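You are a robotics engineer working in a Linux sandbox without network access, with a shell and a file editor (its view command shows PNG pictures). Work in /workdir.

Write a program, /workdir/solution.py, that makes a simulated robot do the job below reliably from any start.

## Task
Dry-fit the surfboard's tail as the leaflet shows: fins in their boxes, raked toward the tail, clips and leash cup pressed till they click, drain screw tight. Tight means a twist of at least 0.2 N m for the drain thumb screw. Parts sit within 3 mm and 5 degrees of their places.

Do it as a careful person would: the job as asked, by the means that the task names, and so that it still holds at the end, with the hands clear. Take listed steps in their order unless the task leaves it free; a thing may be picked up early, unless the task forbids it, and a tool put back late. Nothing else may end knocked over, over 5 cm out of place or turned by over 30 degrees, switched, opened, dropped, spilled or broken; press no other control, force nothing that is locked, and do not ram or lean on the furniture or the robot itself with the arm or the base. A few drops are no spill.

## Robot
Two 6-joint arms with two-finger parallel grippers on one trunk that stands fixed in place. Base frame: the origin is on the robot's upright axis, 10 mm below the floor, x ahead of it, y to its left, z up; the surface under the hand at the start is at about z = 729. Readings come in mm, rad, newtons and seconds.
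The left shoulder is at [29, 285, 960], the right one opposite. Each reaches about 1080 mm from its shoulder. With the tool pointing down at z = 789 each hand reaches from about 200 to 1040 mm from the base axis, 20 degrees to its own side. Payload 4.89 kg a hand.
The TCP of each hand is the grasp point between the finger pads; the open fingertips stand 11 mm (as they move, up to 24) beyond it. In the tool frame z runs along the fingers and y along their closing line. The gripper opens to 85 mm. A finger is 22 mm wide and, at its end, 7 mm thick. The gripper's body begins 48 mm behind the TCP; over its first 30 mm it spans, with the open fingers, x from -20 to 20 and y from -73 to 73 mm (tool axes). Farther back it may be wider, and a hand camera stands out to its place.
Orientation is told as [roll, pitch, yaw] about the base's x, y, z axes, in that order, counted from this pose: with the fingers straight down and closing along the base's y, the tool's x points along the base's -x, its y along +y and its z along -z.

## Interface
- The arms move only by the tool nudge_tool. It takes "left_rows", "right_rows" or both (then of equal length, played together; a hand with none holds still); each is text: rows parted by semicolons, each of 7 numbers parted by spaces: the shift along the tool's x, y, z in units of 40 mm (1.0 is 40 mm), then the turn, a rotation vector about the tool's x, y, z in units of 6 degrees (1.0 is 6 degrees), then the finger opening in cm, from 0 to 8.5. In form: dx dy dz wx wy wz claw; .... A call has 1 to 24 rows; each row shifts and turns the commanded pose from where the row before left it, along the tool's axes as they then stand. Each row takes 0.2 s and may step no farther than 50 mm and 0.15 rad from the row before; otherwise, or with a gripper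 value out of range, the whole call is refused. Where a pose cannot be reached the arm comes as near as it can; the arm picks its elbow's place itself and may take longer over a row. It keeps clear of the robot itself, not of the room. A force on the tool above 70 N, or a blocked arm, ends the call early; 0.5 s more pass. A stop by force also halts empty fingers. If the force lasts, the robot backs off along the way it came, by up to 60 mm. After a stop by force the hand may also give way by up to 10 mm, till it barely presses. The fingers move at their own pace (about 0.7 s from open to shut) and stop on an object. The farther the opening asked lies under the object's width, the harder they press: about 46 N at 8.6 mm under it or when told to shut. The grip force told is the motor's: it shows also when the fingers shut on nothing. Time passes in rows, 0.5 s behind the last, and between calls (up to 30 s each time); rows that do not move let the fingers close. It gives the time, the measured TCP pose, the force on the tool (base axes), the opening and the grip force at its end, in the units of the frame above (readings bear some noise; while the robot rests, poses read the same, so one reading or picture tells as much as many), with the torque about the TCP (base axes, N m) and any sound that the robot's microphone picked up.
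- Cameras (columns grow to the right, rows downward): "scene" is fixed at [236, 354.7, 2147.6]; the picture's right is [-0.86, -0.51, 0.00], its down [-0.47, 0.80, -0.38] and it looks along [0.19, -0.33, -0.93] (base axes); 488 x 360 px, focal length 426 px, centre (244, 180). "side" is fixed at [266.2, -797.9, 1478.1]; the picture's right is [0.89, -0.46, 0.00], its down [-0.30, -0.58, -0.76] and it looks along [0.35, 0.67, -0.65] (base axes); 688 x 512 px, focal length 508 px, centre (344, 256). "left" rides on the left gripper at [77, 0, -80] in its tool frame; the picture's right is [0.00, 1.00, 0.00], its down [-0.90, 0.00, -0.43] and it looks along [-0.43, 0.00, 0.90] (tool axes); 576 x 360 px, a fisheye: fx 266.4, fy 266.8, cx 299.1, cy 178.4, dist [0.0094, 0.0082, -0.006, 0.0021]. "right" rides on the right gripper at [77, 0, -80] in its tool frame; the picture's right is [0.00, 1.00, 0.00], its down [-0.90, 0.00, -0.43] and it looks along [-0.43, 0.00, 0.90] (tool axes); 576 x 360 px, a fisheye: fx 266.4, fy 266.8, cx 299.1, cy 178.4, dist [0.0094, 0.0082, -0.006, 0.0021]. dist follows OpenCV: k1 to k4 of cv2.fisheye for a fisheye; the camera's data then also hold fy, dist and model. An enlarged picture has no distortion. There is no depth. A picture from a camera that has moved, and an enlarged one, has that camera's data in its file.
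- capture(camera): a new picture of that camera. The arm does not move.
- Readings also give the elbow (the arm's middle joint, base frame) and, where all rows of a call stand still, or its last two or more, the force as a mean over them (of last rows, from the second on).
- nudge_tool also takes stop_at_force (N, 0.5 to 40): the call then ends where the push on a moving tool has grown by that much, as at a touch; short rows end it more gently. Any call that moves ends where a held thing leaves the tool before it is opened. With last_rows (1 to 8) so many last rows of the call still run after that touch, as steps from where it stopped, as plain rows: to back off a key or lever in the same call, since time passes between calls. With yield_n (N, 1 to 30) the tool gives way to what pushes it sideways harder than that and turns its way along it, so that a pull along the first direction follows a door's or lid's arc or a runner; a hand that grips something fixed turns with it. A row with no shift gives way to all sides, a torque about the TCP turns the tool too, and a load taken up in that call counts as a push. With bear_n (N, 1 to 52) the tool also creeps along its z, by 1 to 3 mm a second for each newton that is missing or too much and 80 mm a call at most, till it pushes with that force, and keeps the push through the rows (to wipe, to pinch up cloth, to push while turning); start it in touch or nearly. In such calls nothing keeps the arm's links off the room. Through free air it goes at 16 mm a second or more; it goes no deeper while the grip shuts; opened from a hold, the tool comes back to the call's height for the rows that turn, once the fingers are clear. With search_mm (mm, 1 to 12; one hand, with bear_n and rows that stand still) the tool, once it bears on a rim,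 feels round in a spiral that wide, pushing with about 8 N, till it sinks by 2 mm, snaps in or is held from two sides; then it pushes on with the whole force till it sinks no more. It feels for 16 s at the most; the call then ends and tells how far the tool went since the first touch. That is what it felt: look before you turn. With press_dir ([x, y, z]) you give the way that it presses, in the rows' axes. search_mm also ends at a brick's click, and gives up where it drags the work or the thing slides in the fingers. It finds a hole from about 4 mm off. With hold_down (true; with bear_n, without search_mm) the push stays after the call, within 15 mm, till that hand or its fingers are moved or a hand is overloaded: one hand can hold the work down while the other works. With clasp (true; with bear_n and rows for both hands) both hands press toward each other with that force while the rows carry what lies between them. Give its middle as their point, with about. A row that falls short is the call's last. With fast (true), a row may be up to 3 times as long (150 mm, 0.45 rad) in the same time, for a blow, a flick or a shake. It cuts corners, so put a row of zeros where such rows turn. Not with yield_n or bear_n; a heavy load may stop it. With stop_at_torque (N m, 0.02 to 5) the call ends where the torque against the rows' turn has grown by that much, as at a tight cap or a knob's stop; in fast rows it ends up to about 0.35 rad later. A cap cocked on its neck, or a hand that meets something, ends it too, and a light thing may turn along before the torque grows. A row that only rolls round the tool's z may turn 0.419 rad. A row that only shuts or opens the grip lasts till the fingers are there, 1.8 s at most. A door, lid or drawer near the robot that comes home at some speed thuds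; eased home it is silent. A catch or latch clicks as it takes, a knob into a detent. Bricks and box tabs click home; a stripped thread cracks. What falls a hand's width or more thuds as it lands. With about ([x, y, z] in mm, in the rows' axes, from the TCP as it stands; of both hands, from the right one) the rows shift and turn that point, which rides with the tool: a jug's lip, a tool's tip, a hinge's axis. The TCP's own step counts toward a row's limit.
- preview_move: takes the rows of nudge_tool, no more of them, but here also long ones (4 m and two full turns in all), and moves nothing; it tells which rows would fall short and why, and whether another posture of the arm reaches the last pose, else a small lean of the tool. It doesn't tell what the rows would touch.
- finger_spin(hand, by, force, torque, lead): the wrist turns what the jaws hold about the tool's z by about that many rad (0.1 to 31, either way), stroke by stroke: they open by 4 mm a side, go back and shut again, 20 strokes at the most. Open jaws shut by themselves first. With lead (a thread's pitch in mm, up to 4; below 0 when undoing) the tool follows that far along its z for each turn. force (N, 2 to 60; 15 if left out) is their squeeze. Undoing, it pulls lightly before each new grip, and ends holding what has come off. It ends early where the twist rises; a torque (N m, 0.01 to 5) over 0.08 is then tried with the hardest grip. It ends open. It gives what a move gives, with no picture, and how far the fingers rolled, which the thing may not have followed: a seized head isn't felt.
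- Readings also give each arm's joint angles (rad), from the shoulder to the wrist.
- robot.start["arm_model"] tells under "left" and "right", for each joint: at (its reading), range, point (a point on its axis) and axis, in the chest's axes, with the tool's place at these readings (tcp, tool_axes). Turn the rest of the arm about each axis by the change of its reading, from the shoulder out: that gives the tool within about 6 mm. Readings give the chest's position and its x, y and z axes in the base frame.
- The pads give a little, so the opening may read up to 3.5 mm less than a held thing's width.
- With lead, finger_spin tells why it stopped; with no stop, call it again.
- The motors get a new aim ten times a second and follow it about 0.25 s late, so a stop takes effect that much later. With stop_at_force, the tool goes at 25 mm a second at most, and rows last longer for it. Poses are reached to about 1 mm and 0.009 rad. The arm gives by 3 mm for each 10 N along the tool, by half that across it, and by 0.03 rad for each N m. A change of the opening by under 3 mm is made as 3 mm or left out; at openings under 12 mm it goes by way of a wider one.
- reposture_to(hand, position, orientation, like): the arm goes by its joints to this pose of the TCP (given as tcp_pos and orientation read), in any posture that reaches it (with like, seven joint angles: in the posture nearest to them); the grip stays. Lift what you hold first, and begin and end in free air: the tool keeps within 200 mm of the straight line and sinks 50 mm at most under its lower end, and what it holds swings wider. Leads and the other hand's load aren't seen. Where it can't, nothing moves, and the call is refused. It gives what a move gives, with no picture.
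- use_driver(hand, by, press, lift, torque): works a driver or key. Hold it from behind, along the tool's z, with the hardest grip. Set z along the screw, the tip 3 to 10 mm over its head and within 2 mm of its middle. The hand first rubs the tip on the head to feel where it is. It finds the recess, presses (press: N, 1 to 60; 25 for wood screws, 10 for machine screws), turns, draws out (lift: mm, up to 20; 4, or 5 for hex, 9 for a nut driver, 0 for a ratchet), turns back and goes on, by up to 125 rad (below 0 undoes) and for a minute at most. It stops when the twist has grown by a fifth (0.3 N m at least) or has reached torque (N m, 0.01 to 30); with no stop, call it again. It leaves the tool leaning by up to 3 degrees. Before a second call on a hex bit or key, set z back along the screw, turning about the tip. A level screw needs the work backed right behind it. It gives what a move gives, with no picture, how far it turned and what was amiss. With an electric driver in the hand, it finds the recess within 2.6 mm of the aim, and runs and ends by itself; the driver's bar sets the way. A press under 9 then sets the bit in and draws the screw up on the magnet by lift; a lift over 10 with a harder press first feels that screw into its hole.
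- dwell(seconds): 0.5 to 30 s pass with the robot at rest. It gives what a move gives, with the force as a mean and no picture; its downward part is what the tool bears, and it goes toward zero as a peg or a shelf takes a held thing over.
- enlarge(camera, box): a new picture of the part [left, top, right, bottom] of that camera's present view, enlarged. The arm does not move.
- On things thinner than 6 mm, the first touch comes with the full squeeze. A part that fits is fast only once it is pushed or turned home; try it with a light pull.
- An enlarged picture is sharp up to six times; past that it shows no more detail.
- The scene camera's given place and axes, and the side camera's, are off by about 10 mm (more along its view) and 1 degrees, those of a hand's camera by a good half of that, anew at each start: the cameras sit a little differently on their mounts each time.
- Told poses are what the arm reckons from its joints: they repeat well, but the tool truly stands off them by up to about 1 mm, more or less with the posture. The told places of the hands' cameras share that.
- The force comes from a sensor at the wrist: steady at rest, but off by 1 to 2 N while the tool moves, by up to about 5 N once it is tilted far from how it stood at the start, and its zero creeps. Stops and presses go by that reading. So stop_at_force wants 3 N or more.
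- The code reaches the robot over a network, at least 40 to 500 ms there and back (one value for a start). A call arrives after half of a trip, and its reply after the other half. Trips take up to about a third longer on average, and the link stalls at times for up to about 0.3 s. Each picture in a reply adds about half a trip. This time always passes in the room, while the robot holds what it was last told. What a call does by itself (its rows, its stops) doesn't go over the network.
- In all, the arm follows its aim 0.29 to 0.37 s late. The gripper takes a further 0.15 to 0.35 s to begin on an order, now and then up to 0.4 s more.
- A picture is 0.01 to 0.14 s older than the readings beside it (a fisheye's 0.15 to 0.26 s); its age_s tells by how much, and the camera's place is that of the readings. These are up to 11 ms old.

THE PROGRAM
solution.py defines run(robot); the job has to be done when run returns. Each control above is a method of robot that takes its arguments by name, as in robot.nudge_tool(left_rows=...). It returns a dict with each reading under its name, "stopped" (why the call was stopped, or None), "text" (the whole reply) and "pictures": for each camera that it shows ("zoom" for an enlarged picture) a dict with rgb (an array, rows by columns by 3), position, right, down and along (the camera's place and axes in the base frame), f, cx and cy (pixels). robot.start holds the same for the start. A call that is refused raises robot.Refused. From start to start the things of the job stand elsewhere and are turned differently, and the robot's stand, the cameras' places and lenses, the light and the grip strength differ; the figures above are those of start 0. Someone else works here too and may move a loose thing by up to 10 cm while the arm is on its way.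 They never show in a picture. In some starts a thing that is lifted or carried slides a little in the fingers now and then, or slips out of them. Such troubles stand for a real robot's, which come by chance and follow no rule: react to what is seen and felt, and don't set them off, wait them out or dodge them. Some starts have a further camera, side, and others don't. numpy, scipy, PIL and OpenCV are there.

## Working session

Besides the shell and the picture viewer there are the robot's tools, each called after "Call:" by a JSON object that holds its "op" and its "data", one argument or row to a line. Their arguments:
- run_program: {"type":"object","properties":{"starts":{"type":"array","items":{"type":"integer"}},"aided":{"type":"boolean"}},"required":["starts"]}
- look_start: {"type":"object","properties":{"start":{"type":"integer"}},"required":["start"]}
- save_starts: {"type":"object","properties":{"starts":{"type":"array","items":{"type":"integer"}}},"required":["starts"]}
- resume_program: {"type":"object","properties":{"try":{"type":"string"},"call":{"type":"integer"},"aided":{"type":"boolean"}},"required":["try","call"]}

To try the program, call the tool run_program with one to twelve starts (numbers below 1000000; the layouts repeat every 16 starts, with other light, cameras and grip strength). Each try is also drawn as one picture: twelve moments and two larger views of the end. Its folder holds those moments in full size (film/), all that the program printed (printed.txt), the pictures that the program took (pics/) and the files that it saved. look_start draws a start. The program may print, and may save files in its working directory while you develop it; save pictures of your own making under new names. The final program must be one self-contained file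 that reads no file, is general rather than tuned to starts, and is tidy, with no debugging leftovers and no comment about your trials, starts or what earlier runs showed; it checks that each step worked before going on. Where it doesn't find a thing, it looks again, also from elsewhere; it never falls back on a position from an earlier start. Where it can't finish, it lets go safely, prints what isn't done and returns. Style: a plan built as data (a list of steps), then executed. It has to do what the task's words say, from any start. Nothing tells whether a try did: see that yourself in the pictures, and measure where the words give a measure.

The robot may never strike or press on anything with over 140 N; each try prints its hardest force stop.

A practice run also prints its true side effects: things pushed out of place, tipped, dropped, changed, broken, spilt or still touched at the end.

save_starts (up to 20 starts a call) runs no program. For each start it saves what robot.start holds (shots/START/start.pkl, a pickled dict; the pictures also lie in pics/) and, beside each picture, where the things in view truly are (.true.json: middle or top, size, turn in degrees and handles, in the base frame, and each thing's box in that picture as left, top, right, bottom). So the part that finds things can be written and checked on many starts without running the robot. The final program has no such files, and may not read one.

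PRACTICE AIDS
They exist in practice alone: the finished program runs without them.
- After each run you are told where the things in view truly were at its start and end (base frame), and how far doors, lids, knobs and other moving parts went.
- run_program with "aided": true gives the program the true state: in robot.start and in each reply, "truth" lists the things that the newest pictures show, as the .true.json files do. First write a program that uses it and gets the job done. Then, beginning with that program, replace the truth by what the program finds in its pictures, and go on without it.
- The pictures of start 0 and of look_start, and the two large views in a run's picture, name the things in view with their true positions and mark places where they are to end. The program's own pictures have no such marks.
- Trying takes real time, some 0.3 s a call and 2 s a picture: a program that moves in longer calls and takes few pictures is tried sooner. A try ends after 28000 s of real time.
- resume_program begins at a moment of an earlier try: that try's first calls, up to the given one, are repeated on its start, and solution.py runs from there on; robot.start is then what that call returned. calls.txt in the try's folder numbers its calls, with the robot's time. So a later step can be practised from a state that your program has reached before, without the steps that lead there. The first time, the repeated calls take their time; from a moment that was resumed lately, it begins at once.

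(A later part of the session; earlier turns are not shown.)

Call:
{"op": "run_program", "data": {
  "starts": [4,7,8,9,11,12]
}}

```text
start 4: the program ran to its end; ended at 1195 s after 443 calls; force stops 0; side effects: none; picture: runs/045_start4/film.png
truly, at the start (base frame, mm): long fin box middle [741.0, 55.0, 732.0], turned -78.0 degrees; keel fin middle [828.0, -173.0, 811.0], turned 110.0 degrees; short fin box middle [584.0, -9.0, 732.0], turned -82.0 degrees; small side fin middle [643.0, -240.0, 783.0], turned 110.0 degrees; short fin box middle [857.0, 41.0, 732.0], turned -100.0 degrees; small side fin middle [689.0, -224.0, 783.0], turned 110.0 degrees; medium fin box middle [795.0, 47.0, 732.0], turned -83.0 degrees; large side fin middle [736.0, -208.0, 793.0], turned 110.0 degrees; medium fin box middle [659.0, 66.0, 732.0], turned -74.0 degrees; large side fin middle [782.0, -191.0, 793.0], turned 110.0 degrees; drain collar middle [491.0, 236.0, 732.0], turned -56.0 degrees; lock clip middle [517.0, -217.0, 741.0], turned -91.0 degrees; lock clip middle [517.0, -169.0, 741.0], turned -91.0 degrees; lock clip middle [518.0, -122.0, 741.0], turned -91.0 degrees; lock clip middle [518.0, -75.0, 741.0], turned -91.0 degrees; lock clip middle [519.0, -27.0, 741.0], turned -91.0 degrees
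truly, at the end (base frame, mm): long fin box middle [648.0, 363.0, 789.0], turned -83.0 degrees; keel fin middle [828.0, -173.0, 811.0], turned 110.0 degrees; short fin box middle [546.0, 336.0, 789.0], turned -83.0 degrees; small side fin middle [643.0, -240.0, 783.0], turned 110.0 degrees; short fin box middle [753.0, 363.0, 789.0], turned -83.0 degrees; small side fin middle [689.0, -224.0, 783.0], turned 110.0 degrees; medium fin box middle [786.0, 514.0, 789.0], turned -83.0 degrees; large side fin middle [736.0, -208.0, 793.0], turned 110.0 degrees; medium fin box middle [477.0, 475.0, 789.0], turned -83.0 degrees; large side fin middle [782.0, -191.0, 793.0], turned 110.0 degrees; drain collar middle [627.0, 532.0, 789.0], turned -111.0 degrees; lock clip middle [517.0, -217.0, 741.0], turned -91.0 degrees; lock clip middle [517.0, -169.0, 741.0], turned -91.0 degrees; lock clip middle [518.0, -122.0, 741.0], turned -91.0 degrees; lock clip middle [518.0, -75.0, 741.0], turned -91.0 degrees; lock clip middle [519.0, -27.0, 741.0], turned -91.0 degrees
FAILED 298 440 9 no good hold on the screw was found
0:26 0:26 0:24 0:33 0:25 0:25 1:39

start 7: the program ran to its end; ended at 1225 s after 460 calls; force stops 0; side effects: none; picture: runs/045_start7/film.png
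truly, at the start (base frame, mm): long fin box middle [720.0, -152.0, 729.0], turned -105.0 degrees; keel fin middle [871.0, -497.0, 818.0], turned 64.0 degrees; short fin box middle [589.0, -145.0, 729.0], turned -98.0 degrees; small side fin middle [671.0, -400.0, 787.0], turned 64.0 degrees; short fin box middle [838.0, -230.0, 729.0], turned -99.0 degrees; small side fin middle [721.0, -425.0, 787.0], turned 64.0 degrees; medium fin box middle [787.0, -189.0, 729.0], turned -97.0 degrees; large side fin middle [770.0, -450.0, 798.0], turned 64.0 degrees; medium fin box middle [654.0, -159.0, 729.0], turned -99.0 degrees; large side fin middle [820.0, -474.0, 798.0], turned 64.0 degrees; drain collar middle [540.0, 14.0, 729.0], turned -61.0 degrees; lock clip middle [446.0, -408.0, 739.0], turned -99.0 degrees; lock clip middle [454.0, -356.0, 739.0], turned -99.0 degrees; lock clip middle [462.0, -303.0, 739.0], turned -99.0 degrees; lock clip middle [471.0, -250.0, 739.0], turned -99.0 degrees; lock clip middle [479.0, -197.0, 739.0], turned -99.0 degrees
truly, at the end (base frame, mm): long fin box middle [724.0, 165.0, 793.0], turned -99.0 degrees; keel fin middle [871.0, -497.0, 818.0], turned 64.0 degrees; short fin box middle [605.0, 166.0, 793.0], turned -98.0 degrees; small side fin middle [671.0, -400.0, 787.0], turned 64.0 degrees; short fin box middle [838.0, 132.0, 793.0], turned -99.0 degrees; small side fin middle [721.0, -425.0, 787.0], turned 64.0 degrees; medium fin box middle [921.0, 286.0, 793.0], turned 82.0 degrees; large side fin middle [770.0, -450.0, 798.0], turned 64.0 degrees; medium fin box middle [572.0, 339.0, 793.0], turned -98.0 degrees; large side fin middle [820.0, -474.0, 798.0], turned 64.0 degrees; drain collar middle [753.0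, 354.0, 793.0], turned -75.0 degrees; lock clip middle [446.0, -408.0, 739.0], turned -99.0 degrees; lock clip middle [454.0, -356.0, 739.0], turned -99.0 degrees; lock clip middle [462.0, -303.0, 739.0], turned -99.0 degrees; lock clip middle [471.0, -250.0, 739.0], turned -99.0 degrees; lock clip middle [479.0, -197.0, 739.0], turned -99.0 degrees
0:27 0:36 0:33 0:32 0:39 1:91 1:83 1:50

start 8: the program ran to its end; ended at 958 s after 369 calls; force stops 0; side effects: none; picture: runs/045_start8/film.png
truly, at the start (base frame, mm): long fin box middle [723.0, -65.0, 722.0], turned -87.0 degrees; keel fin middle [783.0, -405.0, 803.0], turned 66.0 degrees; short fin box middle [543.0, -22.0, 722.0], turned -98.0 degrees; small side fin middle [599.0, -324.0, 775.0], turned 66.0 degrees; short fin box middle [857.0, -94.0, 722.0], turned -88.0 degrees; small side fin middle [645.0, -345.0, 775.0], turned 66.0 degrees; medium fin box middle [793.0, -111.0, 722.0], turned -84.0 degrees; large side fin middle [690.0, -366.0, 784.0], turned 66.0 degrees; medium fin box middle [661.0, -57.0, 722.0], turned -84.0 degrees; large side fin middle [736.0, -387.0, 784.0], turned 66.0 degrees; drain collar middle [446.0, 140.0, 722.0], turned -82.0 degrees; lock clip middle [501.0, -372.0, 731.0], turned -90.0 degrees; lock clip middle [501.0, -324.0, 731.0], turned -90.0 degrees; lock clip middle [501.0, -276.0, 731.0], turned -90.0 degrees; lock clip middle [501.0, -227.0, 731.0], turned -90.0 degrees; lock clip middle [500.0, -179.0, 731.0], turned -90.0 degrees
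truly, at the end (base frame, mm): long fin box middle [688.0, 227.0, 780.0], turned -92.0 degrees; keel fin middle [783.0, -405.0, 803.0], turned 66.0 degrees; short fin box middle [582.0, 215.0, 780.0], turned -92.0 degrees; small side fin middle [599.0, -324.0, 775.0], turned 66.0 degrees; short fin box middle [793.0, 209.0, 780.0], turned -92.0 degrees; small side fin middle [645.0, -345.0, 775.0], turned 66.0 degrees; medium fin box middle [851.0, 357.0, 780.0], turned -92.0 degrees; large side fin middle [690.0, -366.0, 784.0], turned 66.0 degrees; medium fin box middle [533.0, 367.0, 780.0], turned -92.0 degrees; large side fin middle [736.0, -387.0, 784.0], turned 66.0 degrees; drain collar middle [693.0, 401.0, 780.0], turned -137.0 degrees; lock clip middle [501.0, -372.0, 731.0], turned -90.0 degrees; lock clip middle [501.0, -324.0, 731.0], turned -90.0 degrees; lock clip middle [501.0, -276.0, 731.0], turned -90.0 degrees; lock clip middle [501.0, -227.0, 731.0], turned -90.0 degrees; lock clip middle [500.0, -179.0, 731.0], turned -90.0 degrees
0:29 0:25 0:28 0:34 0:27 1:38 0:24 1:103

start 9: the program ran to its end; ended at 977 s after 359 calls; force stops 0; side effects: none; picture: runs/045_start9/film.png
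truly, at the start (base frame, mm): long fin box middle [723.0, -133.0, 725.0], turned -87.0 degrees; keel fin middle [834.0, -376.0, 811.0], turned 83.0 degrees; short fin box middle [600.0, -156.0, 725.0], turned -94.0 degrees; small side fin middle [620.0, -349.0, 781.0], turned 83.0 degrees; short fin box middle [851.0, -106.0, 725.0], turned -104.0 degrees; small side fin middle [673.0, -355.0, 781.0], turned 83.0 degrees; medium fin box middle [784.0, -108.0, 725.0], turned -90.0 degrees; large side fin middle [727.0, -364.0, 791.0], turned 83.0 degrees; medium fin box middle [658.0, -88.0, 725.0], turned -98.0 degrees; large side fin middle [780.0, -370.0, 791.0], turned 83.0 degrees; drain collar middle [531.0, 16.0, 725.0], turned -125.0 degrees; lock clip middle [495.0, -419.0, 735.0], turned -96.0 degrees; lock clip middle [501.0, -367.0, 735.0], turned -96.0 degrees; lock clip middle [507.0, -316.0, 735.0], turned -96.0 degrees; lock clip middle [512.0, -264.0, 735.0], turned -96.0 degrees; lock clip middle [518.0, -213.0, 735.0], turned -96.0 degrees
truly, at the end (base frame, mm): long fin box middle [695.0, 215.0, 787.0], turned -93.0 degrees; keel fin middle [834.0, -376.0, 811.0], turned 83.0 degrees; short fin box middle [580.0, 205.0, 787.0], turned -93.0 degrees; small side fin middle [620.0, -349.0, 781.0], turned 83.0 degrees; short fin box middle [808.0, 195.0, 787.0], turned 87.0 degrees; small side fin middle [673.0, -355.0, 781.0], turned 83.0 degrees; medium fin box middle [872.0, 352.0, 787.0], turned -93.0 degrees; large side fin middle [727.0, -364.0, 791.0], turned 83.0 degrees; medium fin box middle [531.0, 369.0, 787.0], turned -93.0 degrees; large side fin middle [780.0, -370.0, 791.0], turned 83.0 degrees; drain collar middle [558.0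, 57.0, 725.0], turned -127.0 degrees; lock clip middle [495.0, -419.0, 735.0], turned -96.0 degrees; lock clip middle [501.0, -367.0, 735.0], turned -96.0 degrees; lock clip middle [507.0, -316.0, 735.0], turned -96.0 degrees; lock clip middle [512.0, -264.0, 735.0], turned -96.0 degrees; lock clip middle [518.0, -213.0, 735.0], turned -96.0 degrees
FAILED 194 225 7 the left arm has met something
0:29 0:34 0:28 0:25 0:29 2:130

start 11: the program ran to its end; ended at 1661 s after 637 calls; force stops 0; side effects: none; picture: runs/045_start11/film.png
truly, at the start (base frame, mm): long fin box middle [719.0, 121.0, 737.0], turned -71.0 degrees; keel fin middle [852.0, -140.0, 817.0], turned 103.0 degrees; short fin box middle [590.0, 88.0, 737.0], turned -85.0 degrees; small side fin middle [656.0, -186.0, 789.0], turned 103.0 degrees; short fin box middle [841.0, 86.0, 737.0], turned -76.0 degrees; small side fin middle [705.0, -175.0, 789.0], turned 103.0 degrees; medium fin box middle [786.0, 90.0, 737.0], turned -81.0 degrees; large side fin middle [755.0, -164.0, 799.0], turned 103.0 degrees; medium fin box middle [654.0, 79.0, 737.0], turned -82.0 degrees; large side fin middle [804.0, -153.0, 799.0], turned 103.0 degrees; drain collar middle [560.0, 195.0, 737.0], turned -60.0 degrees; lock clip middle [527.0, -211.0, 746.0], turned -92.0 degrees; lock clip middle [528.0, -163.0, 746.0], turned -92.0 degrees; lock clip middle [529.0, -114.0, 746.0], turned -92.0 degrees; lock clip middle [531.0, -66.0, 746.0], turned -92.0 degrees; lock clip middle [532.0, -18.0, 746.0], turned -92.0 degrees
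truly, at the end (base frame, mm): long fin box middle [601.0, 409.0, 795.0], turned -76.0 degrees; keel fin middle [852.0, -140.0, 817.0], turned 103.0 degrees; short fin box middle [500.0, 370.0, 795.0], turned -76.0 degrees; small side fin middle [656.0, -186.0, 789.0], turned 103.0 degrees; short fin box middle [708.0, 419.0, 795.0], turned -77.0 degrees; small side fin middle [705.0, -175.0, 789.0], turned 103.0 degrees; medium fin box middle [724.0, 578.0, 795.0], turned -77.0 degrees; large side fin middle [755.0, -164.0, 799.0], turned 103.0 degrees; medium fin box middle [413.0, 503.0, 795.0], turned -76.0 degrees; large side fin middle [804.0, -153.0, 799.0], turned 103.0 degrees; drain collar middle [633.0, 272.0, 806.0], turned -15.0 degrees; lock clip middle [527.0, -211.0, 746.0], turned -92.0 degrees; lock clip middle [528.0, -163.0, 746.0], turned -92.0 degrees; lock clip middle [529.0, -114.0, 746.0], turned -92.0 degrees; lock clip middle [531.0, -66.0, 746.0], turned -92.0 degrees; lock clip middle [532.0, -18.0, 746.0], turned -92.0 degrees
FAILED 231 526 7 no loose collar was found
FAILED 528 631 8 the seat for the cup is not clear
0:25 0:24 0:27 0:27 0:26

start 12: the program ran to its end; ended at 1150 s after 409 calls; force stops 0; side effects: none; picture: runs/045_start12/film.png
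truly, at the start (base frame, mm): long fin box middle [743.0, 114.0, 722.0], turned -82.0 degrees; keel fin middle [926.0, -148.0, 805.0], turned 93.0 degrees; short fin box middle [594.0, 131.0, 722.0], turned -70.0 degrees; small side fin middle [720.0, -160.0, 776.0], turned 93.0 degrees; short fin box middle [874.0, 117.0, 722.0], turned -78.0 degrees; small side fin middle [772.0, -158.0, 776.0], turned 93.0 degrees; medium fin box middle [796.0, 167.0, 722.0], turned -68.0 degrees; large side fin middle [823.0, -156.0, 786.0], turned 93.0 degrees; medium fin box middle [680.0, 84.0, 722.0], turned -82.0 degrees; large side fin middle [875.0, -153.0, 786.0], turned 93.0 degrees; drain collar middle [424.0, 284.0, 722.0], turned -62.0 degrees; lock clip middle [551.0, -207.0, 732.0], turned -86.0 degrees; lock clip middle [547.0, -158.0, 732.0], turned -86.0 degrees; lock clip middle [544.0, -108.0, 732.0], turned -86.0 degrees; lock clip middle [541.0, -58.0, 732.0], turned -86.0 degrees; lock clip middle [537.0, -9.0, 732.0], turned -86.0 degrees
truly, at the end (base frame, mm): long fin box middle [632.0, 421.0, 782.0], turned -77.0 degrees; keel fin middle [926.0, -148.0, 805.0], turned 93.0 degrees; short fin box middle [529.0, 383.0, 782.0], turned -78.0 degrees; small side fin middle [720.0, -160.0, 776.0], turned 93.0 degrees; short fin box middle [742.0, 431.0, 782.0], turned -77.0 degrees; small side fin middle [772.0, -158.0, 776.0], turned 93.0 degrees; medium fin box middle [761.0, 593.0, 782.0], turned -77.0 degrees; large side fin middle [823.0, -156.0, 786.0], turned 93.0 degrees; medium fin box middle [441.0, 521.0, 782.0], turned -77.0 degrees; large side fin middle [875.0, -153.0, 786.0], turned 93.0 degrees; drain collar middle [592.0, 596.0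, 782.0], turned -61.0 degrees; lock clip middle [551.0, -207.0, 732.0], turned -86.0 degrees; lock clip middle [547.0, -158.0, 732.0], turned -86.0 degrees; lock clip middle [544.0, -108.0, 732.0], turned -86.0 degrees; lock clip middle [541.0, -58.0, 732.0], turned -86.0 degrees; lock clip middle [537.0, -9.0, 732.0], turned -86.0 degrees
0:32 0:27 0:30 0:29 0:36 1:76 1:74 1:49
```

```bash
cd /workdir && ls && wc -l src/*.py && cat final.sh mk.sh && cat exp.py && ls -d 04* | tail -20
```

```text
__pycache__
an1.py
ba0.py
ba1.py
bak
base0.py
base1.py
cal.py
common.py
d2.py
dev.py
dims.py
drop.py
ed.py
ev.sh
exp.py
final.sh
harness.py
lg.sh
mk.sh
mont.py
off1.py
old
pics
runs
shots
show.py
solution.py
src
start0
stats.py
sv.pkl
t_blob.py
t_board.py
t_cal.py
t_cal2.py
t_dim.py
t_edge.py
t_ex.py
t_fin.py
t_fin2.py
t_hand.py
t_miss.py
t_plan.py
t_rack.py
t_rim.py
t_rim2.py
t_spot.py
t_stock.py
t_x.py
v
vis0.py
   139 src/a_geom.py
   236 src/b_vision.py
   334 src/c_kit.py
   233 src/d_arm.py
   281 src/e_bench.py
   124 src/f_grasps.py
   682 src/g_job.py
  2029 total
cd /workdir; cat src/*.py | grep -v '#DBG' > solution.py; python3 -m py_compile solution.py
cd /workdir; cat src/*.py harness.py ${1:-exp.py} > solution.py
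if [ -n "$2" ]; then python3 -c "
import pickle,base64
print('RESUME =',repr(base64.b85encode(pickle.load(open('runs/$2/ck.pkl','rb'))[$3])));print('CALL[0] = $3')" >> solution.py; fi
python3 -m py_compile solution.py

STOP = 99
def run(robot):
    try:
        if RESUME: J, first = restore(Spy(robot))
        else: J, first = Job(Spy(robot)), 0
        for i, step in list(enumerate(PLAN))[first:STOP]:
            for k in range(6):
                if i > 1: checkpoint(J, i)
                note('STEP', i, step)
                try: getattr(J, step[0])(*step[1:]); break
                except (Setback, robot.Refused) as e:
                    print(CALL[0], i, str(e)[:60]); note('SETBACK', e); J.recover()
            else:
                print('FAILED', step); break
            if i == 1: note('STOCK', J.bench.scale, J.bench.missing(), ['%s %.2f %.0f %.0f' % (p.kind.name, p.score, *p.pose[:2, 3]) for p in J.bench.parts])
        else: print('DONE')
        J.stand_clear()
    except Exception: traceback.print_exc(-3)
    dump()ls: cannot access '04*': No such file or directory
```

```bash
cd /workdir && cat src/g_job.py
```

```text
# ----------------------------------------------------------------- the job

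BOARD_VIEWS = (     # for calibrating a hand's camera: x and y on the board, camera distance, yaw and slant
    (0, 0, 330, 0.0, (0, 0)), (0, 0, 280, -1.57, (0, 0.4)), (0, 0, 260, 1.2, (0.2, 0.2)),
    (0, 0, 260, 0.0, (0.6, 0)), (0, 0, 220, -1.3, (0.5, 0)), (0, 0, 260, -1.57, (0, -0.5)),
    (110, 130, 200, 0.0, (0, 0)), (110, -130, 200, 0.0, (0, 0)), (-90, 0, 200, 0.0, (0, 0)),
)
MEETING_PLACES = [(x, y, height) for height in (50, 110, 170, 230)      # where both hands reach well
                  for x, y in ((700, -150), (700, -50), (640, -150), (640, 0))]
SEAT_VIEWS = ((0, 0, 60), (0, 48, 24), (0, -48, 24), (30, 0, 40), (-30, 0, 40),
              (0, 0, 80), (0, 30, 50), (0, -30, 50), (25, 0, 90))
SEAT_TRIES = ((0, 0), (0, 0), (-0.7, 0), (0, 0.6), (0, -0.6), (0.7, 0), (-1.3, 0), (1.3, 0))


class Job:
    """The left arm fits every part; the right arm brings it those that lie out of its reach."""

    def __init__(self, robot):
        self.robot = robot
        self.arms = [Arm(robot, hand) for hand in HANDS]
        self.fitter, self.helper = self.arms
        self.bench = None
        self.misses = []        # tool poses at which a part could not be taken

    def other(self, arm):
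        return self.helper if arm is self.fitter else self.fitter

    # ---- getting about

    def free(self, arm, T, opening, cloud, load=None, room=0.0):
        """Whether the arm can stand at T, and rise from there, without touching the cloud."""
        return (min(arm.slack(T), arm.slack(shift(z=15) @ T)) > 4
                and all(self.bench.room(arm, shift(z=z) @ T, opening, cloud, load) > room for z in (0, 25, 50, 80)))

    def park(self, arm):
        place = tool((400, 680 * SIDE[arm.hand], 1120))
        if gap(arm.aim, place)[0] > 50:
            self.travel(arm, place, alone=False)

    def leg(self, arm, ends, cloud):
        """The lowest way from over one pose to over another that leaves room, and how much room it lacks."""
        load, opening = arm.part and (arm.part.kind, arm.grasp), max(arm.width, arm.opening)
        heights, least = [T[2, 3] for T in ends], np.inf
        for height in np.arange(min(heights), max(heights) + 260, 20):
            over = [arm.drawn_in(shift(z=max(0, height - T[2, 3])) @ T) for T in ends]
            poses = [arm.drawn_in(T) for T in over[:1] + between(*over, 38)]
            lack = max(0, *(15 - self.bench.room(arm, T, opening, cloud, load) for T in poses))
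            lack += 100 * (min(map(arm.slack, poses)) < 0)
            if lack < least:
                way, least = [poses[0], *poses, poses[-1]], lack
            if not lack:
                break
        return way, least

    def travel(self, arm, target, alone=True):
        """Go to target; alone, the other arm first gets out of the way.

        A part is carried low and away from the table's edges.
        """
        other, bench = self.other(arm), self.bench
        if alone:
            self.park(other)
        if bench is None:
            return arm.move(target, rest=4)
        cloud, routes = np.vstack([bench.cloud(arm.part), other.cloud(other.pose, other.width)]), []
        for lane in [[], *(bench.lanes(arm.aim, target) if arm.part else ())]:
            stops = [arm.aim, *lane, target]
            ways, lacks = zip(*(self.leg(arm, ends, cloud) for ends in zip(stops, stops[1:])))
            way = sum(ways, [])
            routes.append((max(lacks), bench.exposure(way), way))
        note('ROUTES', ' '.join('%.0f/%.0f/%.0f' % (r[0], r[1] / 1000, max(T[2, 3] for T in r[2]) - TIP - bench.board[2, 3]) for r in routes)) if len(routes) > 1 else 0  #DBG
        arm.move(*min(routes, key=lambda route: route[:2])[2], target, rest=1)

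    # ---- looking

    def calibrate(self):
        """Find the board, the kit's scale and where the hands' cameras truly sit."""
        board, _ = sight_board(self.fitter.first_shot, upright((700, 250, 800), 0), 1.0)
        first = board = upright(board[:3, 3], yaw_of(board))
        scale = start = 1.0
        for arm, spread in ((self.fitter, (30, 30, 30, 0.003, 0.003, 0.05, 0.05)),
                            (self.helper, (0.7, 0.7, 0.7, 0.002, 0.002, 0.002, 0.0005))):
            sights = []
            for x, y, *view in BOARD_VIEWS:
                self.travel(arm, arm.viewpoint(apply(board, (x, y, 0)), *view))
                shot = arm.shoot()
                seen, share = sight_board(shot, board, scale)
                if share > WELL_SEEN:
                    sights.append((shot, seen))
                    arm.mount, board, scale = solve_mount(sights, first, start, spread)
            if len(sights) < 2:
                raise Setback("the board was not found")
            self.bench = self.bench or Bench(board, scale)
            first, start = board, scale

    def look_down(self, point, distance, slant=(0.0, 0.0)):
        """Point the nearer hand's camera at the point; returns that arm."""
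        arm = min(self.arms, key=lambda arm: np.linalg.norm(arm.base - point))
        arm.opening, cloud = 85, self.bench.cloud()
        views = (arm.viewpoint(point, distance + more, 0.0, slant - toward * self.bench.board[:2, 1])
                 for toward in (0, 0.3, 0.6, 1.0, 1.5) for more in range(0, 300, 30))
        view = next((T for T in views if self.free(arm, T, 85, cloud, room=30)), None)
        if view is None:
            raise Setback("there is no room to look")
        self.travel(arm, view)
        return arm

    def survey(self, focus):
        """Look over the table, from focus outward, till every part has been seen well."""
        bench, visited = self.bench, []
        points = lookouts = bench.lookouts(focus)
        while points and (bench.missing() or not visited):
            visited.append(points[0])
            bench.take_stock(self.look_down(points[0], 370).shoot(screen=bench.screen()), points[0])
            doubts = [np.r_[part.middle[:2], bench.table] for part in bench.loose() if 0 < part.score <= WELL_SEEN]
            points = [point for point in doubts + lookouts if np.linalg.norm(visited - point, axis=1).min() > 40]
        bench.note_rail()

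    def take_stock(self):
        self.survey(apply(self.bench.board, (-350, 100, 0)))
        unseen = [name for name in STOCK if not any(part.score for part in self.bench.loose(name))]
        if unseen:
            raise Setback(f"no {unseen[0]} was found")
        self.bench.note_table()

    def examine(self, guesses, first, place):
        """Look from two more sides at what the first shot seems to show; returns its pose and score."""
        bench, best, shots = self.bench, guesses[0], [first]
        across = unit(max(best.pose[:2, 2], best.pose[:2, 1] / 2, key=np.linalg.norm))
        for slant in (0.55, -0.55):
            arm = self.look_down(best.middle, 200 + best.kind.high[0], slant * across)
            shots.append(arm.shoot(padded(best.points, 25), bench.cloud()))
        return best.kind.triangulate(shots, [guess.pose for guess in guesses[:8]], bench.likenesses(best, place),
                                     lambda T: bench.is_new(Part(best.kind, T)))

    def seek(self, part, place):
        """Find a part that has fallen on its way to place and may lie any way up."""
        bench, tried = self.bench, []
        for point, slant in bench.search_views(part.middle):
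            first = self.look_down(point, 370 + 60 * slant.any(), slant).shoot(screen=bench.screen())
            guesses = bench.guesses(first, point, part.kind)
            fresh = (guess for guess in guesses if guess.score > max(
                (old.score + 0.1 for old in tried if old.distance([guess.middle]) < 15), default=0.25))
            for best in itertools.islice(fresh, 3):
                tried.append(best)
                T, score = self.examine([guess for guess in guesses if best.distance([guess.middle]) < 15], first, place)
                note('SEEK', best.kind.name, '%.2f' % score, T is not None and six(T), '%.2f' % best.score)  #DBG
                if score > 0.5 + (part.kind.blade is None) * min(0.15, 0.07 + part.distance([best.middle]) / 1000):
                    bench.note_found(part, T, place)
                    bench.take_stock(first, point)
                    return
        part.searches += 1

    def look_for(self, kind, place=None):
        """Look for the parts of that kind that have gone missing, where there are any."""
        bench = self.bench
        for lost in [part for part in bench.loose(kind.name) if not part.score and not part.fallen][:1]:
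            self.survey(lost.middle)
            for part in bench.loose(kind.name) if place else ():
                if part.score <= WELL_SEEN or gap(part.pose, lost.pose)[0] < 6:     # not moved, so it lies some other way
                    part.write_off()
        for part in bench.loose(kind.name) if place else ():
            if not part.score and part.searches < 2:
                self.seek(part, place)

    def look_at(self, arm, part):
        """Measure a resting part from where the arm is."""
        shot = part.kind.filtered(arm.shoot(padded(part.points, 10), self.bench.screen()))
        T, share = best_fit(part.kind.measure([shot], nudge @ part.pose, nudge @ shift(*part.middle), LEVEL, reaches)
                            for reaches in ((6, 3, 1.5, 0.8), (1.5, 1, 0.8)) for nudge in NUDGES)
        note('LOOK %.2f' % share, six(inv(part.pose) @ T))  #DBG
        if share < 0.55:
            part.score = 0
            raise Setback(f"the {part.kind.name} is not where it was")
        part.pose = T

    def side_shot(self, arm, part, axis, alone=True):
        """A picture of the part, taken as nearly along the level axis as there is room; or None."""
        other, points = self.other(arm), part.points[::3]
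        screen = np.vstack([self.bench.cloud(part), other.cloud(other.pose, other.width)])
        axis = unit(axis * (1, 1, 0)) * np.sign(axis @ (points[0] - arm.base))
        ways = [apply(pose(turn=-turn * SIDE[arm.hand] * UP), axis) for turn in (0, 0.4, -0.4, 0.7)]
        views = [arm.viewpoint(part.middle, distance, np.arctan2(way[1], way[0]), slant * way[:2])
                 for distance in (230, 280, 340) for slant in (1.5, 1.0, 0.7, -0.7) for way in ways]
        views = [T for T in views if self.free(arm, T, 85, np.vstack([screen, points]), room=25)]
        if not views:
            return None
        arm.opening = 85
        self.travel(arm, max(views, key=lambda T: min(0.9, round(arm.would_show(T, points, screen), 1))), alone)
        return arm.shoot(padded(points, 15 + part.kind.high[0] * (other.doubts > 0)), self.bench.cloud(part), hand_at(other.pose, other.width))

    def gauge(self):
        """The helper looks from the side at how the part sits in the fitter's fingers."""
        arm, part, cloud = self.fitter, self.fitter.part, self.bench.cloud(self.fitter.part)
        shows = [tool((x, y, self.bench.table + height + 60), -np.pi / 2) for x, y, height in MEETING_PLACES]
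        if not any(distance < 60 and angle < 0.7 for distance, angle in (gap(arm.pose, T) for T in shows)):
            self.travel(arm, next((T for T in shows if self.free(arm, T, 40, cloud, (part.kind, arm.grasp), 30)), shows[-1]))
        part.pose = arm.held
        shot = self.side_shot(self.helper, part, arm.pose[:3, 1], alone=False)
        seen, score = part.kind.slid(shot, part.pose, arm.pads) if shot else (None, 0.0)
        note('GAUGE %.2f' % score, seen is not None and six(inv(arm.pads) @ seen @ inv(part.pose) @ arm.pads))  #DBG
        if score < 0.4:
            raise Setback(f"the {part.kind.name} is not seen in the fingers")
        arm.grasp = arm.grasp @ inv(planar(inv(arm.pose) @ seen @ arm.grasp))

    def look_in_hand(self, sunk=-1.0):
        """Measure the held part with the fitter's own camera; returns whether that can be relied on."""
        arm, kind = self.fitter, self.fitter.part.kind
        shot = arm.shoot(apply(arm.held, arm.held_edges[:, :3] + 6 * arm.held_edges[:, 6:9]))
        if kind.blade is None:
            spread, reaches = (1.5, 1, 1, 0.01, 0.04, 0.015), (1.5, 1, 0.6, 0.4)
        else:
            spread, reaches = (1, 1, 0.5, 0.003, 0.003, 0.003), (4, 2.5, 1.2, 0.6)
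        T, share = kind.measure([kind.filtered(shot)], arm.held, arm.pads, spread, reaches, sunk)
        if kind.name in HOSTS and share < 0.85:
            other, score = kind.slid(shot, arm.held, arm.pads)
            T, share = (other, score) if score > share + 0.1 else (T, share)
        note('HAND %.2f' % share, six(inv(arm.pads) @ T @ inv(arm.held) @ arm.pads))  #DBG
        # Of the other parts this camera sees too little to tell one slide from another.
        if share < 0.45 or kind.name not in HOSTS and not arm.doubts and gap(T, arm.held)[0] > 2.5:
            return False
        arm.grasp = inv(T) @ arm.pose
        return True

    # ---- taking and passing on

    def close_on(self, arm, part, target, flat=False):
        """Bring the open fingers around a part and grip it; for a flat one they go down to what it lies on."""
        start, opening = arm.aim, arm.opening
        if arm.feel(target @ shift(z=15 * flat), force=4 if flat else 6) and not flat:
            arm.move(start, step=10)
            raise Setback(f"the fingers met something on their way to the {part.kind.name}")
        width = np.ptp(between_pads(part.kind, inv(part.pose) @ target))
        if flat:
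            arm.move(arm.pose @ shift(z=tip_at(opening) - tip_at(width) - 0.5))
        grasp = inv(part.pose) @ arm.aim
        arm.grip(0)
        if arm.width < 1 or abs(arm.width - width) > 8:
            arm.grip(opening)
            arm.move(start, step=10)
            raise Setback(f"the fingers did not close on the {part.kind.name}")
        arm.part, arm.grasp, arm.doubts = part, grasp, 0

    def let_go(self, arm):
        part, part.pose = arm.part, arm.held
        arm.grip(arm.width + (8 if part.kind.blade is None else 16))
        arm.part, arm.doubts = None, 0
        return part

    def pick(self, part, arm, grasp, opening):
        arm.opening = opening
        self.misses.append(part.pose @ grasp)
        self.travel(arm, arm.drawn_in(shift(z=60) @ part.pose @ grasp))
        if part.kind.blade is None:
            self.look_at(arm, part)
        target = part.pose @ grasp
        back = shift(*20 * unit(UP - target[2, 1] * target[:3, 1]))
        arm.move(arm.drawn_in(back @ target), step=20)
        try:
            self.close_on(arm, part, target, flat=part.kind.blade is not None and abs(grasp[1, 1]) < 0.5)
        except Setback:
            part.score = 0
            raise
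        self.misses.pop()
        arm.rise(15, 5)

    def draw_fin(self, fin):
        """The helper draws a fin from the rack."""
        arm, bench = self.helper, self.bench
        self.look_for(bench.kit["rack"])
        rack, = bench.at_hand("rack")
        arm.opening = 85
< truncated lines 275-380 >
            return False
        arm.opening, arm.clicked = 0, False
        self.travel(arm, arm.drawn_in(shift(z=20) @ T))
        part.write_off()
        if arm.feel(shift(z=-6) @ T, force=4):
            arm.bear(7)
            arm.play(between(arm.aim, shift(*way) @ arm.aim, 4))
        arm.rise(30)
        return True

    def direct_ways(self, part, grasps, cloud):
        """Ways (arm, grasp) to take a part that give the fitter one of the grasps, at once or by hand-overs."""
        kind = part.kind
        overhead = 12 * (kind.name in RAIL_FEET)        # a hidden shank is best judged from over its head
        for grasp in sorted(grasps, key=lambda grasp: awkwardness(part.pose @ grasp) + overhead * abs(grasp[2, 0] - 0.34)):
            if clears_floor(part, grasp):
                yield self.fitter, grasp
        for arm, hold in itertools.product(self.arms[::-1], lifting_holds(part) if kind.name in PASSABLE else ()):
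            if clears_floor(part, hold) and self.meeting(kind, arm, hold, grasps, cloud):
                yield arm, hold

    def take_up(self, kind, grasps):
        parts = sorted(self.bench.at_hand(kind.name), key=lambda part: np.linalg.norm(part.middle - self.fitter.base))
        if parts[-1] in self.bench.racked.values():
            return self.draw_fin(parts[-1])
        for room in (0, -3, -6):        # at a pinch the fingers may brush past things
            for direct, part in itertools.product((True, False), parts):
                cloud = self.bench.cloud(part)
                way = self.first_free(part, self.direct_ways(part, grasps, cloud) if direct else
                                      ((arm, hold) for hold in lifting_holds(part) for arm in self.arms), cloud, room)
                if way:
                    return self.pick(part, *way)
            if not room and self.drag(parts[0]):
                return None
        raise Setback(f"the {kind.name} cannot be taken where it lies")

    def ready(self, place):
        """Whether the fitter holds its part so that it can be fitted at place."""
        arm, kind = self.fitter, self.fitter.part.kind

        def suits(reach, angle):
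            gaps = np.array([gap(arm.grasp, grasp) for grasp in fitting_holds(kind)])
            return abs(arm.grasp[2, 1]) < 0.1 and (gaps < (reach, angle)).all(1).any()

        if arm.doubts > 1 or not suits(14, 0.22):
            return False
        if arm.doubts or kind.name in TABS or kind.name in RAIL_FEET and arm.part.fallen:
            self.gauge()
        return (suits(18, 0.4) and reach_in(kind, arm.grasp) >= (6 if kind.blade is None else kind.depth)
                and self.seating(kind, place, arm.grasp) is not None)

    def fetch(self, kind, place):
        """Get a part of that kind into the fitter's hand, held so that it can be fitted at place."""
        grasps = [grasp for grasp in fitting_holds(kind) if self.seating(kind, place, grasp) is not None]
        for _ in range(12):
            arm = next((arm for arm in self.arms if arm.part), None)
            if arm is None:
                self.look_for(kind, place)
                if self.bench.fitted([kind.name], place):       # it has dropped into its seat
                    return
                self.take_up(kind, grasps)
            elif arm is self.fitter and self.ready(place):
                return
            else:
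                way = (kind.name in PASSABLE and arm.doubts < 2
                       and self.meeting(kind, arm, arm.grasp, grasps, self.bench.cloud(arm.part)))
                self.hand_over(arm, *way) if way else self.set_down(arm, grasps)
        raise Setback(f"no good hold on the {kind.name} was found")

    # ---- fitting

    def seating(self, kind, place, grasp):
        """How a part that is held so is best turned in its seat's frame to be fitted, or None."""
        arm, mouth = self.fitter, self.bench.seat(kind, place)[0]
        cloud, down = self.bench.cloud(*self.bench.loose(kind.name)), shift(z=-reach_in(kind, grasp))
        turns = (0,) if kind.blade is not None else turns_of(kind)
        entries = [arm.leant(down @ mouth @ pose(turn=turn * UP), grasp, 0.14) for turn in turns]
        return next((inv(down @ mouth) @ T for T in sorted(entries, key=lambda T: awkwardness(T @ grasp))
                     if self.free(arm, T @ grasp, opening_for(kind, grasp), cloud)), None)

    def sight_seat(self, place):
        """Measure the held part and its seat with the same camera from the same pose; returns the seat's mouth."""
        arm, bench, part = self.fitter, self.bench, self.fitter.part
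        kind, cloud = part.kind, bench.cloud(part)
        turn = self.seating(kind, place, arm.grasp)
        if turn is None:
            raise Setback(f"the {kind.name} cannot be fitted as it is held")
        mouth, edges = bench.seat(kind, place)
        points = apply(mouth, edges[:, :3])
        views = [arm.drawn_in(mouth @ shift(*aside) @ turn @ arm.grasp) for aside in SEAT_VIEWS]
        views = [T for T in views if self.free(arm, T, arm.width, cloud, (kind, arm.grasp), 3)] or views[:1]

        def merit(T):
            held = T @ inv(arm.grasp)
            return (min(0.8, arm.would_show(T, points, cloud, [(held, kind.low - 1, kind.high + 1)]))
                    + round(arm.would_show(T, apply(held, arm.held_edges[:, :3]), cloud), 1) / 3)

        self.travel(arm, max(views, key=merit))
        turn = self.seating(kind, place, arm.grasp) if self.look_in_hand() else None
        if turn is None:
            raise Setback(f"the {kind.name} has shifted in the fingers")
        shot = arm.shoot(apply(mouth, edges[:, :3] + 4 * edges[:, 6:9]), cloud, [(arm.held, kind.low - 1, kind.high + 1)])
        mouth, share = best_fit(refine([(shot, edges)], mouth @ nudge, (2, 2, 0.3, 0.002, 0.002, 0.005), (2, 1, 0.6))
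                                for nudge in NUDGES)
        note('SEAT %.2f' % share, six(inv(bench.seat(kind, place)[0]) @ mouth), 'lean %.2f' % tilt_of(turn))  #DBG
        if share < 0.55:
            raise Setback(f"the seat for the {kind.name} is not clear")
        return mouth, turn

    def hover(self, frame, points):
        """Hold the part 3 mm over the frame, so that these points of it are right over their places."""
        arm = self.fitter
        above = shift(z=3) @ frame @ arm.grasp
        arm.move(arm.drawn_in(shift(z=15) @ above), step=20)
        arm.settle(above, apply(inv(arm.grasp), points), 0.3)

    def toe_in(self, frame):
        """Dip the toe of a fin's tab into its slot, slide it to the slot's end and bring the heel down."""
        arm, (toe, _, depth) = self.fitter, self.fitter.part.kind.body.high
        tipped = pose((toe, 0, 5), (0, 4.5 / toe, 0)) @ shift(-toe, 0, -5)
        self.hover(frame @ shift(-3, 0, 2) @ tipped, [(toe, 0, 0)])
        if not arm.feel(shift(*-9.5 * frame[:3, 2]) @ arm.aim, force=4, step=1):
            arm.feel(shift(*6 * frame[:3, 0]) @ arm.aim, force=4, step=0.5)
            note('TOE', six(inv(frame @ tipped) @ arm.held))  #DBG
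            if not arm.feel(arm.aim @ inv(tipped @ arm.grasp) @ arm.grasp):
                arm.feel(shift(z=2 - depth) @ arm.aim, force=10)

    def insert(self, place):
        """Put the held part into its seat as far as the fingers allow, and let go."""
        arm, part = self.fitter, self.fitter.part
        kind = part.kind
        foot = corners([(kind.solids[0].low, kind.solids[0].high * (1, 1, 0))])
        arm.clicked = False
        for offset in SEAT_TRIES:
            mouth, turn = self.sight_seat(place)
            frame, depth = mouth @ shift(*offset) @ turn, reach_in(kind, arm.grasp)
            if kind.blade is None:
                self.hover(frame, foot)
                arm.feel(shift(z=-3 - depth - 3 * (depth == kind.depth)) @ arm.aim, force=10)
            else:
                self.toe_in(frame)
            if kind.name.endswith("box"):       # caught at one end, it would have swung in the fingers
                self.look_in_hand(depth)
            elif kind.blade is None and arm.held[2, 3] > mouth[2, 3] - 4.5:
                arm.grope()
            sunk = -apply(inv(mouth) @ arm.held, foot)[:, 2].max()
            note('SUNK %.1f of %.1f' % (sunk, depth))  #DBG
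            # A fin that is held leaning wedges in its slot part way, and drops home when it is let go.
            if sunk > (4 if kind.blade is None else min(depth - 1.5, 1 / (tilt_of(turn) + 1e-3)) - 2):
                break
            arm.move(shift(z=mouth[2, 3] + 10 - arm.held[2, 3]) @ arm.aim, step=4)
            if not self.ready(place):
                raise Setback(f"the {kind.name} has swung in the fingers")
        else:
            raise Setback(f"the {kind.name} does not go into its seat")
        self.let_go(arm)
        part.pose, part.place = mouth @ shift(z=-kind.depth), place
        arm.rise(25 if kind.blade is None else 75)

    def hold_on(self, part, grasps, opening):
        """The handiest of the tool poses on a fitted part at which the fitter has room."""
        cloud = self.bench.cloud(part)
        top = shift(z=part.kind.high[2])
        poses = sorted((self.fitter.leant(part.pose @ top, inv(top) @ grasp, 0.2) @ inv(top) @ grasp for grasp in grasps),
                       key=awkwardness)
        target = next((T for T in poses if self.free(self.fitter, T, opening, cloud)), None)
        if target is None:
            raise Setback(f"there is no room to work on the {part.kind.name}")
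        self.fitter.opening = opening
        self.travel(self.fitter, self.fitter.drawn_in(shift(z=25) @ target))
        self.fitter.grip(opening)
        return target

    def proud(self, part):
        """How far the fitter's fingertips stand above where the top of the fitted part belongs."""
        note('PROUD %.1f' % (lowest(inv(part.pose) @ self.fitter.pose, self.fitter.width) - part.kind.high[2]))  #DBG
        return lowest(inv(part.pose) @ self.fitter.pose, self.fitter.width) - part.kind.high[2]

    def touch(self, part):
        """Set the fingertips on a part, to feel that it stands in its seat."""
        arm, kind = self.fitter, part.kind
        top = self.hold_on(part, pressing_holds(kind), 2 * kind.high[1] - 10 if kind.name in HOSTS else 0)
        if not arm.feel(shift(z=-5) @ top, force=4) or self.proud(part) > kind.depth - 1:
            part.write_off()
            raise Setback(f"the {kind.name} does not stand in its seat")

    def press(self, part, force=14):
        """Press a part home with the fingertips and check its height."""
        self.touch(part)
        self.fitter.bear(force)
        proud = self.proud(part)
        self.fitter.rise(30)
        if not -3 < proud < 1.5:
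            raise Setback(f"the top of the {part.kind.name} is {proud:.1f} mm off its height")
        part.pose = shift(z=proud) @ part.pose

    def click(self, part):
        self.press(part, 62)
        if not self.fitter.clicked:
            raise Setback(f"the {part.kind.name} did not click")

    def tighten(self, part):
        arm, kind = self.fitter, part.kind
        target = self.hold_on(part, [hold_at(0, kind.high[2] - 6, 0, turn) for turn in turns_of(kind)], 40)
        arm.feel(target)
        for _ in range(4):
            stopped = arm.call("finger_spin", hand=arm.hand, by=20, force=25, torque=0.3, lead=1.5)["stopped"]
            if stopped:
                break
        arm.aim, arm.opening = arm.pose, 40
        arm.rise(30)
        self.touch(part)
        proud = self.proud(part)
        arm.rise(30)
        if "torque" not in str(stopped) or proud > 2:
            raise Setback(f"the screw is not tight and home: {stopped}, {proud:.1f} mm proud")

    def inspect(self, fin):
        """Check from the side that a fin stands right down in its box."""
        for arm in self.arms:
            shot = self.side_shot(arm, fin, fin.pose[:3, 1])
            seen, share = fin.kind.measure([shot] if shot else [], fin.pose, fin.pose, (2, 0.3, 3, 0.01, 0.05, 0.003),
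                                           (10, 5, 2.5, 1.2, 0.8), fin.kind.depth)
            if share > 0.45:
                distance, angle = gap(seen, fin.pose)
                if seen[2, 3] - fin.pose[2, 3] < 3 and distance < 4.5 and angle < 0.06:
                    return
                fin.pose, fin.place, fin.fallen = seen, None, True
                raise Setback(f"the {fin.kind.name} does not stand right")
        fin.write_off()
        raise Setback(f"the {fin.kind.name} is not seen in its box")

    def fit(self, name, place, finish):
        if not self.bench.fitted([name], place):
            self.fetch(self.bench.kit[name], place)
        if self.fitter.part:
            self.insert(place)
        getattr(self, finish)(self.bench.fitted([name], place))

    # ---- setbacks

    def recover(self):
        """Get clear of what was met, and write off what has left the fingers."""
        for arm in self.arms:
            arm.aim = arm.pose
            if np.linalg.norm(arm.read("contact_force")) > 9:
                arm.play(between(arm.aim, arm.drawn_in(shift(z=15) @ arm.aim), 5))
            if arm.part:
                arm.grip(0)
                arm.doubts += 1
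                if arm.width < 1:
                    self.let_go(arm).write_off()

    def stand_clear(self):
        """Set down what is still held, and take both hands away."""
        for arm in self.arms:
            if arm.part:
                self.set_down(arm)
        for arm in self.arms:
            self.park(arm)

    def attempt(self, action, *details):
        """Do a step of the plan, anew after each setback; returns whether it got done."""
        for _ in range(8):
            try:
                getattr(self, action)(*details)
                return True
            except (Setback, self.robot.Refused) as trouble:
                print(f"setback: {trouble}")
                self.recover()
        return False


PLAN = [
    ("calibrate",),
    ("take_stock",),
    ("fit", "short box", "rear left", "press"),
    ("fit", "medium box", "front left", "press"),
    ("fit", "long box", "middle", "press"),
    ("fit", "medium box", "front right", "press"),
    ("fit", "short box", "rear right", "press"),
    ("fit", "collar", "drain", "press"),
    ("fit", "cup", "leash", "click"),
    ("fit", "screw", "drain", "tighten"),
    ("fit", "keel", "middle", "inspect"),
    ("fit", "large fin", "front right", "inspect"),
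    ("fit", "large fin", "front left", "inspect"),
    ("fit", "small fin", "rear right", "inspect"),
    ("fit", "small fin", "rear left", "inspect"),
    *[("fit", "clip", place, "click") for place in POCKETS],
]


def run(robot):
    job = Job(robot)
    left = list(itertools.dropwhile(lambda step: job.attempt(*step), PLAN))
    if not job.attempt("stand_clear"):
        left.append(("stand_clear",))
    for step in left:
        print("not done:", ", ".join(step))
    if not left:
        print("the tail is fitted")
```

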